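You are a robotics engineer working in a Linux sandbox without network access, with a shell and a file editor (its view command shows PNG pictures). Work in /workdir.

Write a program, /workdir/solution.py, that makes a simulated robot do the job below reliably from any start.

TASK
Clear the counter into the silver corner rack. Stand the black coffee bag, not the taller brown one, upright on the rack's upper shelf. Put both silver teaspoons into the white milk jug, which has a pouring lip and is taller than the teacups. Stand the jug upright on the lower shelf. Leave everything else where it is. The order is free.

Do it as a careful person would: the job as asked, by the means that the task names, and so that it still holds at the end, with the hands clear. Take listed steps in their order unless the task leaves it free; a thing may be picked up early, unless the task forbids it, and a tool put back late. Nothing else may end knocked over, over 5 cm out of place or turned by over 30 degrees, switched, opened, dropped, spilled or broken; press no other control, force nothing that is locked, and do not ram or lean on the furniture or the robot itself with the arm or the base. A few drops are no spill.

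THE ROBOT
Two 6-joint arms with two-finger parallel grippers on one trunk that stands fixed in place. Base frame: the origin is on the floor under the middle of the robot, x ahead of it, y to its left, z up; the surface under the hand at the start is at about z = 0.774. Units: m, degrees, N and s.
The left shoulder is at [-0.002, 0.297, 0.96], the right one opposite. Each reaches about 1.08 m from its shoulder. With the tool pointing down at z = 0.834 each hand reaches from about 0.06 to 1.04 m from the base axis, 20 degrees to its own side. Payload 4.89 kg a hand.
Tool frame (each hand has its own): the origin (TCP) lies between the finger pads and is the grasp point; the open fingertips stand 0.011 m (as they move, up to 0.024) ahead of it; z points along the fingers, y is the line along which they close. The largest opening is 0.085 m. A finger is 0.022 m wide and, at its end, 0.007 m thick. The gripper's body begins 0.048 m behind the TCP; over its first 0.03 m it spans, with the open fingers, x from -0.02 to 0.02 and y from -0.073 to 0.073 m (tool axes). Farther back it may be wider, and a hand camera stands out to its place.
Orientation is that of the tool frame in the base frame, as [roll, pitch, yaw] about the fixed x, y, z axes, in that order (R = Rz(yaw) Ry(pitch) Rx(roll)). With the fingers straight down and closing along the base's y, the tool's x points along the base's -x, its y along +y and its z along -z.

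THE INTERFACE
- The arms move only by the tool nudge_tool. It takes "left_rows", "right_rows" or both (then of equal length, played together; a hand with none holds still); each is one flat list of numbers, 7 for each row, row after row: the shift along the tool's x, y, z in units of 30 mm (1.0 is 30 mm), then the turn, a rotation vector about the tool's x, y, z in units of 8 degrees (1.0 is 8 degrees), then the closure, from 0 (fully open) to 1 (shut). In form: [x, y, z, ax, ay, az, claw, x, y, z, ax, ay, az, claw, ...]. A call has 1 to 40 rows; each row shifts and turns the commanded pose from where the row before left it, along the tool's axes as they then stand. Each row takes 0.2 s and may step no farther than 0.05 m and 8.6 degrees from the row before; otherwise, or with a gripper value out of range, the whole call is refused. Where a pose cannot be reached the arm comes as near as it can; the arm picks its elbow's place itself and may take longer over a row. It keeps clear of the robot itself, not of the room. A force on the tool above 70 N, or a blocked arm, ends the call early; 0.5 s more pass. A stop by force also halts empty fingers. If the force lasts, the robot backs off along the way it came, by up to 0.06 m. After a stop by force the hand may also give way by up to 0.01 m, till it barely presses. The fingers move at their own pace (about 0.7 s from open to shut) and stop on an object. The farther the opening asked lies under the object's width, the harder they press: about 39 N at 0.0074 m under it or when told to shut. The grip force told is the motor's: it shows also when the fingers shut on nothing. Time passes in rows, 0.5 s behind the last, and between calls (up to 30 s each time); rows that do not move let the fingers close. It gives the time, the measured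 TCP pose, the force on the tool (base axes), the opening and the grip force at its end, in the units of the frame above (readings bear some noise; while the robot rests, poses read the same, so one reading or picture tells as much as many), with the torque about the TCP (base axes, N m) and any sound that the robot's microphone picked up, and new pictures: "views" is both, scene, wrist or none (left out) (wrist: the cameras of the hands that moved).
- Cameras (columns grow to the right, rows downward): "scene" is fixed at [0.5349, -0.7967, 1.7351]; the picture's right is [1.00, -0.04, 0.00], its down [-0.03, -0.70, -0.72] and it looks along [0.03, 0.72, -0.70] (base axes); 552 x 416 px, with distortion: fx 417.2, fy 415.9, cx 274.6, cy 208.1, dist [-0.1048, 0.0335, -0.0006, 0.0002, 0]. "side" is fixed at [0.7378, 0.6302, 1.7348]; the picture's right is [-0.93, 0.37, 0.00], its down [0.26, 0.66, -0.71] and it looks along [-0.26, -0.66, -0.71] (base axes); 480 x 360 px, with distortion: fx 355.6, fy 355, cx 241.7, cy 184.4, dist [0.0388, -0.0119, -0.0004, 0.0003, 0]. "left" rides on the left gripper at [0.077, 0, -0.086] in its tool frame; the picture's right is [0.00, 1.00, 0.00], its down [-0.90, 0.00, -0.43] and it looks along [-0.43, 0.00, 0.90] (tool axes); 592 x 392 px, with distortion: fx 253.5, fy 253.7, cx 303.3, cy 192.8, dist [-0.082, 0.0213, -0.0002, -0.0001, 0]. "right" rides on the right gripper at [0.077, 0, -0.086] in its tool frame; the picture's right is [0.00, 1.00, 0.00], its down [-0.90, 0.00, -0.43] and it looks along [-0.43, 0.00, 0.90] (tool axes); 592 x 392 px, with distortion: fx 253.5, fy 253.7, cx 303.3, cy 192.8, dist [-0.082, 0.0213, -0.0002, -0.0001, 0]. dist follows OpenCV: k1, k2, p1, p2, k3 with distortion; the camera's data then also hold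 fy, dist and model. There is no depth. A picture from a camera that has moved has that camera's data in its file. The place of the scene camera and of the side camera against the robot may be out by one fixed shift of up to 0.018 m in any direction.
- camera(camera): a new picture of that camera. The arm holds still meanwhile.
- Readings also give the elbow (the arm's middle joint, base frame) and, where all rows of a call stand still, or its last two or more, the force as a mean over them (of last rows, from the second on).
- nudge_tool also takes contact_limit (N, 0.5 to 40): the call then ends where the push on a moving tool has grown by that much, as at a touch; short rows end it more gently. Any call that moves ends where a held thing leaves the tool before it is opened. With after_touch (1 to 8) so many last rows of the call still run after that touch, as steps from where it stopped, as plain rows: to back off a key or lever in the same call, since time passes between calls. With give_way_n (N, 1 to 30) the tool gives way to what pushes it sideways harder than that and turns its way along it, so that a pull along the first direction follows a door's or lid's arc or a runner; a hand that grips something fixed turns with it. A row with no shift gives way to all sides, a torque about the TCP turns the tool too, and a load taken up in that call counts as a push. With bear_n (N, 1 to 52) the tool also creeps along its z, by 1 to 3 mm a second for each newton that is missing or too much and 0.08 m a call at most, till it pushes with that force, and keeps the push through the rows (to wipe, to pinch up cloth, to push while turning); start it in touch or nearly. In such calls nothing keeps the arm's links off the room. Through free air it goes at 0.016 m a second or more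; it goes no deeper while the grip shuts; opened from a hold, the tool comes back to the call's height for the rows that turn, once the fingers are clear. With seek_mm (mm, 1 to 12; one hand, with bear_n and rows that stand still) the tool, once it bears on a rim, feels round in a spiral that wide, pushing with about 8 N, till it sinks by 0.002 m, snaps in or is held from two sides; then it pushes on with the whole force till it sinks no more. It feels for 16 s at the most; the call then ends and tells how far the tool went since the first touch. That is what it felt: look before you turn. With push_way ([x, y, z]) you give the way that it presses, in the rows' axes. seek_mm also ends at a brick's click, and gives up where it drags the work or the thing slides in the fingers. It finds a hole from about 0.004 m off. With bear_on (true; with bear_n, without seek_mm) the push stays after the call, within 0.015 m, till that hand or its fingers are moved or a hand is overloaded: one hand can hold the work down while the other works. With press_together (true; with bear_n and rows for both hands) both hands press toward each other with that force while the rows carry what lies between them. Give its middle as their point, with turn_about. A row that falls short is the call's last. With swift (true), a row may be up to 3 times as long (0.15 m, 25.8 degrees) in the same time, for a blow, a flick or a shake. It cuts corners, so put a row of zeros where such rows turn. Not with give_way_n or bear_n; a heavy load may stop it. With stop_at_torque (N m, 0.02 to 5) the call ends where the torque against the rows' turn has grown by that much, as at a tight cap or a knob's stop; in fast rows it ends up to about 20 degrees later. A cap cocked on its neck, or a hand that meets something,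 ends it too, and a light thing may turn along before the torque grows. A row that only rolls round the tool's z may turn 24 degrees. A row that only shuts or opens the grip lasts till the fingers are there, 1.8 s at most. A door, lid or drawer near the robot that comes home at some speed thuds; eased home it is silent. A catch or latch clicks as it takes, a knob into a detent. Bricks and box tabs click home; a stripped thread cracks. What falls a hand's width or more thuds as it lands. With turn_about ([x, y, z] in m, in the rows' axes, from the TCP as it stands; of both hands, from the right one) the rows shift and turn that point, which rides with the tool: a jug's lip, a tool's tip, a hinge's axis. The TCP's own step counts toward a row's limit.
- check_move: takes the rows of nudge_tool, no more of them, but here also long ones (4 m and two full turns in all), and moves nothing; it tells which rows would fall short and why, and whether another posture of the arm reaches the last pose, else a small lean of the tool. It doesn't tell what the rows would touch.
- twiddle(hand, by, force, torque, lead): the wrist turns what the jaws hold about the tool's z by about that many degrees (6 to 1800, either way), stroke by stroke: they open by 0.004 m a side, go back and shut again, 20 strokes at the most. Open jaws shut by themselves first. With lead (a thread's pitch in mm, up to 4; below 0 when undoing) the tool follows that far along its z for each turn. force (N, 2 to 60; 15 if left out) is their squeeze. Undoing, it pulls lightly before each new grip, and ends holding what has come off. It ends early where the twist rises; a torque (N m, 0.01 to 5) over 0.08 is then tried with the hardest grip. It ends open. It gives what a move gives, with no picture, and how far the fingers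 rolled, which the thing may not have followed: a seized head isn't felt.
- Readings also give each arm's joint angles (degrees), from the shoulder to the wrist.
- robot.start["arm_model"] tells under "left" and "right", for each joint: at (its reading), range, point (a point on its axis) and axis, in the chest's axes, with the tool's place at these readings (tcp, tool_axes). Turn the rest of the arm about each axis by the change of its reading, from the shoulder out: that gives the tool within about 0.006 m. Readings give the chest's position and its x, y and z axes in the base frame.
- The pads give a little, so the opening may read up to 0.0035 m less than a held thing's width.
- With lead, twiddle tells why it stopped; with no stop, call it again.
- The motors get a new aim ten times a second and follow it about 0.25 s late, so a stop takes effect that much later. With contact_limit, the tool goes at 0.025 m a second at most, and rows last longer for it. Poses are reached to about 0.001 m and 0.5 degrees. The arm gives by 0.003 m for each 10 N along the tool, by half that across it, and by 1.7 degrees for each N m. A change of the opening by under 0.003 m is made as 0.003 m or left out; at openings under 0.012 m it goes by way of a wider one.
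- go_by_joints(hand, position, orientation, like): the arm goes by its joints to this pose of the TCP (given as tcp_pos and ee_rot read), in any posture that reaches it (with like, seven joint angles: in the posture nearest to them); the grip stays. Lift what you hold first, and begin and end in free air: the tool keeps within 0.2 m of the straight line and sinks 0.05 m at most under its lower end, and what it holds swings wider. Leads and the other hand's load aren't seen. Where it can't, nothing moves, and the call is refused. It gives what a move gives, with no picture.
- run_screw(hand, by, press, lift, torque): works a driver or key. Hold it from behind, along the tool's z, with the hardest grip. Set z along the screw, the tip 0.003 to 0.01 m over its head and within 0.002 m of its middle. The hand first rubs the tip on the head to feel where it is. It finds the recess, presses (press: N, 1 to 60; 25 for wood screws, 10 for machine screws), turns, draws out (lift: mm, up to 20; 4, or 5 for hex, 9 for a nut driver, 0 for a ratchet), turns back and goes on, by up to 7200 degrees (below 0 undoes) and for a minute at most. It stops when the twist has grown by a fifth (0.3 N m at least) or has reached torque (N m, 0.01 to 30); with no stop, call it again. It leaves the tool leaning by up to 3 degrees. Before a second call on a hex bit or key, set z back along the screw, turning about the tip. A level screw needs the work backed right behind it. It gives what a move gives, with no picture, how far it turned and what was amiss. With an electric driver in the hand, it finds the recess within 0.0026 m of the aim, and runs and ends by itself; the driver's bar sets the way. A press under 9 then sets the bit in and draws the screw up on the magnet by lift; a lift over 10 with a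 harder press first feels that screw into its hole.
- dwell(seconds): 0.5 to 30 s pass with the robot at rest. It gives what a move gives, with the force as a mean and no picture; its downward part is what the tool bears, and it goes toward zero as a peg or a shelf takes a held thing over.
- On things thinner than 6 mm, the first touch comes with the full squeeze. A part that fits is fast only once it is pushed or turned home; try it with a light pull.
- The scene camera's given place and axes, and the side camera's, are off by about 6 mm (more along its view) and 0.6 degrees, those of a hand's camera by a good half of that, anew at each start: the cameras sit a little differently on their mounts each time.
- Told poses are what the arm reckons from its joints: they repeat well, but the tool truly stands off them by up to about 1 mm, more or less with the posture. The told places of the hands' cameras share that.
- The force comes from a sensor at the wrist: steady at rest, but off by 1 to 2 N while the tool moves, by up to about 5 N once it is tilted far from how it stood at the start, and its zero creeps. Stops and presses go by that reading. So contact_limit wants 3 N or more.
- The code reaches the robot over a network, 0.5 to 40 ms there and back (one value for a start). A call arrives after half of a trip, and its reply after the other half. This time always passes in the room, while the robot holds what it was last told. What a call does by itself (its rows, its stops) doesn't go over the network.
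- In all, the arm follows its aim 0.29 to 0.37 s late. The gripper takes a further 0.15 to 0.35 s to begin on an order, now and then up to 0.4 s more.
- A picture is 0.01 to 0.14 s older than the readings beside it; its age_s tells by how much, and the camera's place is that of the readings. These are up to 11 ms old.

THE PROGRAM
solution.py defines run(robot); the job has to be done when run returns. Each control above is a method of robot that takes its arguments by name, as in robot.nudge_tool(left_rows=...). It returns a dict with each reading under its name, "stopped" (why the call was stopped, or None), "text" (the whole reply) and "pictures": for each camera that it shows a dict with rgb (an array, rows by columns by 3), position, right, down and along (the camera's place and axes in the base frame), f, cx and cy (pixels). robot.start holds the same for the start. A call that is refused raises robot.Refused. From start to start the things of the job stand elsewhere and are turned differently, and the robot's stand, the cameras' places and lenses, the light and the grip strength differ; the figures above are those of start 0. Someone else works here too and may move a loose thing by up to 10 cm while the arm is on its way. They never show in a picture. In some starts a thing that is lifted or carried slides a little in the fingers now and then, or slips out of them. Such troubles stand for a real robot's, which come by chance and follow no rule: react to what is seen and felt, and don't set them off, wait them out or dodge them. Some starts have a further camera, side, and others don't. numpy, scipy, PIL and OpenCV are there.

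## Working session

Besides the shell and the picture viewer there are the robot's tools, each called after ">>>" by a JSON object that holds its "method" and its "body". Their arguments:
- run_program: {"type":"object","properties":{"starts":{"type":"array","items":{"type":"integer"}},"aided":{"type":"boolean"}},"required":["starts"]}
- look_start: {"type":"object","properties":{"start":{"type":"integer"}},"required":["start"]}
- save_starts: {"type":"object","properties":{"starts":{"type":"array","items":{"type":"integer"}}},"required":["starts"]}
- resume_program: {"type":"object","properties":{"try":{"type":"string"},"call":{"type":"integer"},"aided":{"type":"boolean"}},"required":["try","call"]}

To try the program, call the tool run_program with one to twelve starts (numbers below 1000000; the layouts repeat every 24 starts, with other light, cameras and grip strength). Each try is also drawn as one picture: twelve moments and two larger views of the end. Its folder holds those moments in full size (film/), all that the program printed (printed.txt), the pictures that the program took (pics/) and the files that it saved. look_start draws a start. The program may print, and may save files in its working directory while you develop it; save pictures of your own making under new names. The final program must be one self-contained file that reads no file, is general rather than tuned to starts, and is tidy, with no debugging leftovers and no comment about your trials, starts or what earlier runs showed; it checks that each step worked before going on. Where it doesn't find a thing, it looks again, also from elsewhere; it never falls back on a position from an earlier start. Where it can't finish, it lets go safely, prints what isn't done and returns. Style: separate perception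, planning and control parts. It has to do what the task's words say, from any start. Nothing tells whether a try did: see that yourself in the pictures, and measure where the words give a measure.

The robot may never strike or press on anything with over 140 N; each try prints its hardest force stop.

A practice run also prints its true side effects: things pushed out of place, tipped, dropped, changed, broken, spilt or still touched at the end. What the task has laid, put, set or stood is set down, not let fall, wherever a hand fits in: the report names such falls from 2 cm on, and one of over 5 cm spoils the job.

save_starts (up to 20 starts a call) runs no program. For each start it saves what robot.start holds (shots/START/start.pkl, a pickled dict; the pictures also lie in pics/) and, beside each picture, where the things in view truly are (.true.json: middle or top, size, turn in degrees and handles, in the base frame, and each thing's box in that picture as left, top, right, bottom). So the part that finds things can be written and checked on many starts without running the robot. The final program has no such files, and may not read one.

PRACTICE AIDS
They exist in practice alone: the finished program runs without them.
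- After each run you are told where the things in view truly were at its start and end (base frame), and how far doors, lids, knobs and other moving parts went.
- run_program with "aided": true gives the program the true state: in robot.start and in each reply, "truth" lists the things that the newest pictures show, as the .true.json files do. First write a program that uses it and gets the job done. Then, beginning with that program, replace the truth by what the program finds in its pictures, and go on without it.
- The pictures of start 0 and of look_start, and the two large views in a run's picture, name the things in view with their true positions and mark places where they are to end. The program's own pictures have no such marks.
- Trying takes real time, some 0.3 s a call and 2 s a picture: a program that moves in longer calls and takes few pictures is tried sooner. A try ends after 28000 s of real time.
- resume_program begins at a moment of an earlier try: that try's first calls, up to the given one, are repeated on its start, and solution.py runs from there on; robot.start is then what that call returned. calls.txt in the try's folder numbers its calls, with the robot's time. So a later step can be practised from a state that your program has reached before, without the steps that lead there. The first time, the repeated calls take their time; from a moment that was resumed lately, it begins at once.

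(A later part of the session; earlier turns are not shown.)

>>> {"method": "run_program", "body": {"starts": [205,229,203,184,187,201,193,212,185,171], "aided": true}}

```text
start 205: the program ran to its end; ended at 606 s after 250 calls; force stops 0; side effects: none; picture: runs/047_start205/film.png
truly, at the start (base frame, m): coffee bag middle [0.949, -0.295, 0.883], turned 59.0 degrees; corner rack upper shelf top [0.885, -0.047, 1.03], turned -91.0 degrees; teaspoon middle [0.311, -0.098, 0.774], turned 10.0 degrees; milk jug middle [0.569, 0.033, 0.817], turned 92.0 degrees; teaspoon middle [0.435, 0.402, 0.774], turned 131.0 degrees; corner rack lower shelf top [0.885, -0.047, 0.78], turned -91.0 degrees
truly, at the end (base frame, m): coffee bag middle [0.867, -0.037, 1.145]; corner rack upper shelf top [0.885, -0.047, 1.03], turned -91.0 degrees; teaspoon middle [0.859, -0.092, 0.853], turned 158.0 degrees; milk jug middle [0.854, -0.065, 0.83], turned 74.0 degrees; teaspoon middle [0.865, -0.087, 0.855], turned 168.0 degrees; corner rack lower shelf top [0.885, -0.047, 0.78], turned -91.0 degrees
truly, parts that move: kitchen scale tare button slides from 0 (shut) to 2 (open) mm: -0 at the start, -0 to -0 on the way, -0 at the end
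Done: the black coffee bag on the upper shelf.
Done: the first teaspoon in the jug.
teaspoon: the fingers did not get it by its edges
Done: the second teaspoon in the jug.
Done: the jug on the lower shelf.

start 229: the program ran to its end; ended at 667 s after 276 calls; force stops 0; side effects: none; picture: runs/047_start229/film.png
truly, at the start (base frame, m): coffee bag middle [0.949, -0.295, 0.895], turned 59.0 degrees; corner rack upper shelf top [0.885, -0.047, 1.042], turned -91.0 degrees; teaspoon middle [0.311, -0.098, 0.786], turned 10.0 degrees; milk jug middle [0.569, 0.033, 0.829], turned 92.0 degrees; teaspoon middle [0.435, 0.402, 0.786], turned 131.0 degrees; corner rack lower shelf top [0.885, -0.047, 0.792], turned -91.0 degrees
truly, at the end (base frame, m): coffee bag middle [0.866, -0.039, 1.156]; corner rack upper shelf top [0.885, -0.047, 1.042], turned -91.0 degrees; teaspoon middle [0.847, -0.094, 0.862], turned 77.0 degrees; milk jug middle [0.851, -0.066, 0.842], turned 77.0 degrees; teaspoon middle [0.843, -0.105, 0.867], turned 75.0 degrees; corner rack lower shelf top [0.885, -0.047, 0.792], turned -91.0 degrees
truly, parts that move: kitchen scale tare button slides from 0 (shut) to 2 (open) mm: -0 at the start, -0 to -0 on the way, -0 at the end
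Done: the black coffee bag on the upper shelf.
teaspoon: stopped in row 7 (left hand): the held thing left the tool; the commanded pose is now the measured one
Done: the first teaspoon in the jug.
teaspoon: stopped in row 27 (left hand): the held thing left the tool; the commanded pose is now the measured one
teaspoon: stopped in row 5 (left hand): the held thing left the tool; the commanded pose is now the measured one
Done: the second teaspoon in the jug.
Done: the jug on the lower shelf.

start 203: the program ran to its end; ended at 431 s after 187 calls; force stops 0; side effects: none; picture: runs/047_start203/film.png
truly, at the start (base frame, m): coffee bag middle [0.936, -0.311, 0.879], turned 54.0 degrees; corner rack upper shelf top [0.889, -0.056, 1.027], turned -92.0 degrees; teaspoon middle [0.366, -0.136, 0.77], turned -170.0 degrees; milk jug middle [0.631, 0.04, 0.813], turned -21.0 degrees; teaspoon middle [0.466, 0.332, 0.77], turned 149.0 degrees; corner rack lower shelf top [0.889, -0.056, 0.777], turned -92.0 degrees
truly, at the end (base frame, m): coffee bag middle [0.867, -0.052, 1.141]; corner rack upper shelf top [0.889, -0.056, 1.027], turned -92.0 degrees; teaspoon middle [0.853, -0.108, 0.852], turned 102.0 degrees; milk jug middle [0.869, -0.085, 0.827], turned 16.0 degrees; teaspoon middle [0.859, -0.1, 0.85], turned 107.0 degrees; corner rack lower shelf top [0.889, -0.056, 0.777], turned -92.0 degrees
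truly, parts that move: kitchen scale tare button slides from 0 (shut) to 2 (open) mm: -0 at the start, -0 to -0 on the way, -0 at the end
Done: the black coffee bag on the upper shelf.
Done: the first teaspoon in the jug.
Done: the second teaspoon in the jug.
Done: the jug on the lower shelf.

start 184: the program ran to its end; ended at 423 s after 182 calls; force stops 0; side effects: none; picture: runs/047_start184/film.png
truly, at the start (base frame, m): coffee bag middle [0.916, -0.259, 0.881], turned 36.0 degrees; corner rack upper shelf top [0.859, -0.007, 1.029], turned -91.0 degrees; teaspoon middle [0.291, -0.273, 0.773], turned -170.0 degrees; milk jug middle [0.518, 0.174, 0.815], turned 5.0 degrees; teaspoon middle [0.413, 0.312, 0.773], turned 71.0 degrees; corner rack lower shelf top [0.859, -0.007, 0.779], turned -91.0 degrees
truly, at the end (base frame, m): coffee bag middle [0.838, 0.002, 1.143]; corner rack upper shelf top [0.859, -0.007, 1.029], turned -91.0 degrees; teaspoon middle [0.82, -0.055, 0.851], turned 84.0 degrees; milk jug middle [0.838, -0.044, 0.829], turned -3.0 degrees; teaspoon middle [0.813, -0.059, 0.854], turned 73.0 degrees; corner rack lower shelf top [0.859, -0.007, 0.779], turned -91.0 degrees
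truly, parts that move: kitchen scale tare button slides from 0 (shut) to 2 (open) mm: -0 at the start, -0 to -0 on the way, -0 at the end
Done: the black coffee bag on the upper shelf.
Done: the first teaspoon in the jug.
Done: the second teaspoon in the jug.
Done: the jug on the lower shelf.

start 187: the program ran to its end; ended at 648 s after 292 calls; force stops 0; side effects: none; picture: runs/047_start187/film.png
truly, at the start (base frame, m): coffee bag middle [0.952, -0.128, 0.883], turned 3.0 degrees; corner rack upper shelf top [0.882, 0.091, 1.03], turned -85.0 degrees; teaspoon middle [0.396, -0.207, 0.774], turned 12.0 degrees; milk jug middle [0.594, 0.111, 0.817], turned 72.0 degrees; teaspoon middle [0.365, 0.169, 0.774], turned -167.0 degrees; corner rack lower shelf top [0.882, 0.091, 0.78], turned -85.0 degrees
truly, at the end (base frame, m): coffee bag middle [0.864, 0.104, 1.144]; corner rack upper shelf top [0.882, 0.091, 1.03], turned -85.0 degrees; teaspoon middle [0.864, 0.051, 0.854], turned 170.0 degrees; milk jug middle [0.85, 0.07, 0.83], turned 83.0 degrees; teaspoon middle [0.858, 0.056, 0.852], turned -174.0 degrees; corner rack lower shelf top [0.882, 0.091, 0.78], turned -85.0 degrees
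truly, parts that move: kitchen scale tare button slides from 0 (shut) to 2 (open) mm: -0 at the start, -0 to -0 on the way, -0 at the end
Done: the black coffee bag on the upper shelf.
teaspoon: stopped in row 13 (left hand): the held thing left the tool; the commanded pose is now the measured one
Done: the first teaspoon in the jug.
teaspoon: stopped in row 7 (right hand): the held thing left the tool; the commanded pose is now the measured one
Done: the second teaspoon in the jug.
Done: the jug on the lower shelf.

start 201: the program ran to its end; ended at 588 s after 247 calls; force stops 0; side effects: none; picture: runs/047_start201/film.png
truly, at the start (base frame, m): coffee bag middle [0.804, -0.339, 0.895], turned 93.0 degrees; corner rack upper shelf top [0.833, -0.039, 1.043], turned -92.0 degrees; teaspoon middle [0.254, -0.25, 0.786], turned -149.0 degrees; milk jug middle [0.495, -0.035, 0.829], turned 169.0 degrees; teaspoon middle [0.288, 0.085, 0.786], turned -92.0 degrees; corner rack lower shelf top [0.833, -0.039, 0.793], turned -92.0 degrees
truly, at the end (base frame, m): coffee bag middle [0.842, -0.048, 1.157]; corner rack upper shelf top [0.833, -0.039, 1.043], turned -92.0 degrees; teaspoon middle [0.792, -0.095, 0.866], turned 115.0 degrees; milk jug middle [0.792, -0.056, 0.843], turned 93.0 degrees; teaspoon middle [0.809, -0.069, 0.868], turned -154.0 degrees; corner rack lower shelf top [0.833, -0.039, 0.793], turned -92.0 degrees
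truly, parts that move: kitchen scale tare button slides from 0 (shut) to 2 (open) mm: -0 at the start, -0 to -0 on the way, -0 at the end
Done: the black coffee bag on the upper shelf.
teaspoon: the fingers did not get it by its edges
Done: the first teaspoon in the jug.
Done: the second teaspoon in the jug.
Done: the jug on the lower shelf.

start 193: the program ran to its end; ended at 1270 s after 583 calls; force stops 0; side effects: none; picture: runs/047_start193/film.png
truly, at the start (base frame, m): coffee bag middle [0.941, -0.308, 0.893], turned -92.0 degrees; corner rack upper shelf top [0.86, -0.013, 1.04], turned -92.0 degrees; teaspoon middle [0.357, 0.114, 0.784], turned -117.0 degrees; milk jug middle [0.589, 0.114, 0.827], turned -49.0 degrees; teaspoon middle [0.475, 0.428, 0.784], turned 65.0 degrees; corner rack lower shelf top [0.86, -0.013, 0.79], turned -92.0 degrees
truly, at the end (base frame, m): coffee bag middle [0.875, -0.036, 1.155]; corner rack upper shelf top [0.86, -0.013, 1.04], turned -92.0 degrees; teaspoon middle [0.839, -0.025, 0.866], turned -161.0 degrees; milk jug middle [0.832, -0.043, 0.84], turned -52.0 degrees; teaspoon middle [0.539, 0.438, 0.784], turned 65.0 degrees; corner rack lower shelf top [0.86, -0.013, 0.79], turned -92.0 degrees
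truly, parts that move: kitchen scale tare button slides from 0 (shut) to 2 (open) mm: -0 at the start, -0 to -0 on the way, -0 at the end
Done: the black coffee bag on the upper shelf.
Done: the first teaspoon in the jug.
teaspoon: it is not where it was expected
teaspoon: it is nowhere to be seen
teaspoon: it is nowhere to be seen
teaspoon: the fingers did not get it by its edges
teaspoon: it is not where it was expected
teaspoon: it is not where it was expected
teaspoon: it is not where it was expected
teaspoon: it is not where it was expected
teaspoon: it is not where it was expected
teaspoon: the fingers did not get it by its edges
teaspoon: it is nowhere to be seen
teaspoon: it is nowhere to be seen
teaspoon: it is nowhere to be seen
teaspoon: it is nowhere to be seen
teaspoon: it is nowhere to be seen
Not done: the second teaspoon in the jug (it is nowhere to be seen).
Done: the jug on the lower shelf.

start 212: the program ran to its end; ended at 505 s after 218 calls; force stops 0; side effects: none; picture: runs/047_start212/film.png
truly, at the start (base frame, m): coffee bag middle [0.874, -0.432, 0.891], turned 159.0 degrees; corner rack upper shelf top [0.871, -0.129, 1.039], turned -96.0 degrees; teaspoon middle [0.461, 0.005, 0.782], turned 19.0 degrees; milk jug middle [0.549, -0.109, 0.825], turned -19.0 degrees; teaspoon middle [0.319, 0.351, 0.782], turned -124.0 degrees; corner rack lower shelf top [0.871, -0.129, 0.789], turned -96.0 degrees
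truly, at the end (base frame, m): coffee bag middle [0.873, -0.162, 1.152]; corner rack upper shelf top [0.871, -0.129, 1.039], turned -96.0 degrees; teaspoon middle [0.838, -0.157, 0.863], turned 114.0 degrees; milk jug middle [0.844, -0.131, 0.839], turned 45.0 degrees; teaspoon middle [0.83, -0.153, 0.86], turned 102.0 degrees; corner rack lower shelf top [0.871, -0.129, 0.789], turned -96.0 degrees
truly, parts that move: kitchen scale tare button slides from 0 (shut) to 2 (open) mm: -0 at the start, -0 to -0 on the way, -0 at the end
Done: the black coffee bag on the upper shelf.
Done: the first teaspoon in the jug.
teaspoon: it does not go in
teaspoon: it does not go in
Done: the second teaspoon in the jug.
Done: the jug on the lower shelf.

start 185: the program ran to its end; ended at 553 s after 237 calls; force stops 0; side effects: none; picture: runs/047_start185/film.png
truly, at the start (base frame, m): coffee bag middle [0.804, -0.376, 0.885], turned 164.0 degrees; corner rack upper shelf top [0.853, -0.09, 1.032], turned -94.0 degrees; teaspoon middle [0.296, -0.046, 0.776], turned -113.0 degrees; milk jug middle [0.497, 0.016, 0.819], turned -117.0 degrees; teaspoon middle [0.373, 0.437, 0.776], turned -13.0 degrees; corner rack lower shelf top [0.853, -0.09, 0.782], turned -94.0 degrees
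truly, at the end (base frame, m): coffee bag middle [0.863, -0.145, 1.145]; corner rack upper shelf top [0.861, -0.102, 1.032], turned -102.0 degrees; teaspoon middle [0.837, -0.109, 0.856], turned -167.0 degrees; milk jug middle [0.839, -0.108, 0.832], turned 14.0 degrees; teaspoon middle [0.831, -0.116, 0.853], turned 167.0 degrees; corner rack lower shelf top [0.861, -0.102, 0.782], turned -102.0 degrees
truly, parts that move: kitchen scale tare button slides from 0 (shut) to 2 (open) mm: -0 at the start, -0 to -0 on the way, -0 at the end
black coffee bag: it has slid in the fingers
Done: the black coffee bag on the upper shelf.
Done: the first teaspoon in the jug.
Done: the second teaspoon in the jug.
Done: the jug on the lower shelf.

start 171: the program ran to its end; ended at 502 s after 213 calls; force stops 0; side effects: none; picture: runs/047_start171/film.png
truly, at the start (base frame, m): coffee bag middle [0.821, -0.385, 0.881], turned 131.0 degrees; corner rack upper shelf top [0.89, -0.121, 1.029], turned -94.0 degrees; teaspoon middle [0.434, -0.046, 0.772], turned 151.0 degrees; milk jug middle [0.639, -0.021, 0.815], turned -94.0 degrees; teaspoon middle [0.405, 0.069, 0.772], turned 14.0 degrees; corner rack lower shelf top [0.89, -0.121, 0.779], turned -94.0 degrees
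truly, at the end (base frame, m): coffee bag middle [0.877, -0.16, 1.143]; corner rack upper shelf top [0.89, -0.121, 1.029], turned -94.0 degrees; teaspoon middle [0.86, -0.142, 0.851], turned 155.0 degrees; milk jug middle [0.867, -0.13, 0.829], turned 23.0 degrees; teaspoon middle [0.868, -0.139, 0.854], turned 168.0 degrees; corner rack lower shelf top [0.89, -0.121, 0.779], turned -94.0 degrees
truly, parts that move: kitchen scale tare button slides from 0 (shut) to 2 (open) mm: -0 at the start, -0 to -0 on the way, -0 at the end
Done: the black coffee bag on the upper shelf.
teaspoon: stopped in row 5 (left hand): the held thing left the tool; the commanded pose is now the measured one
Done: the first teaspoon in the jug.
Done: the second teaspoon in the jug.
Done: the jug on the lower shelf.
```

```bash
cd /workdir; ls runs | tail -15; wc -l dev/parts/*.py
```

```text
046_start179
046_start181
046_start188
046_start189
046_start191
047_start171
047_start184
047_start185
047_start187
047_start193
047_start201
047_start203
047_start205
047_start212
047_start229
   134 dev/parts/10_geometry.py
   165 dev/parts/20_shapes.py
   118 dev/parts/25_robot.py
   199 dev/parts/30_pictures.py
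   108 dev/parts/32_cameras.py
   291 dev/parts/34_things.py
   133 dev/parts/36_room.py
   242 dev/parts/50_space.py
   306 dev/parts/55_transfers.py
   110 dev/parts/70_control.py
   722 dev/parts/80_job.py
  2528 total
```

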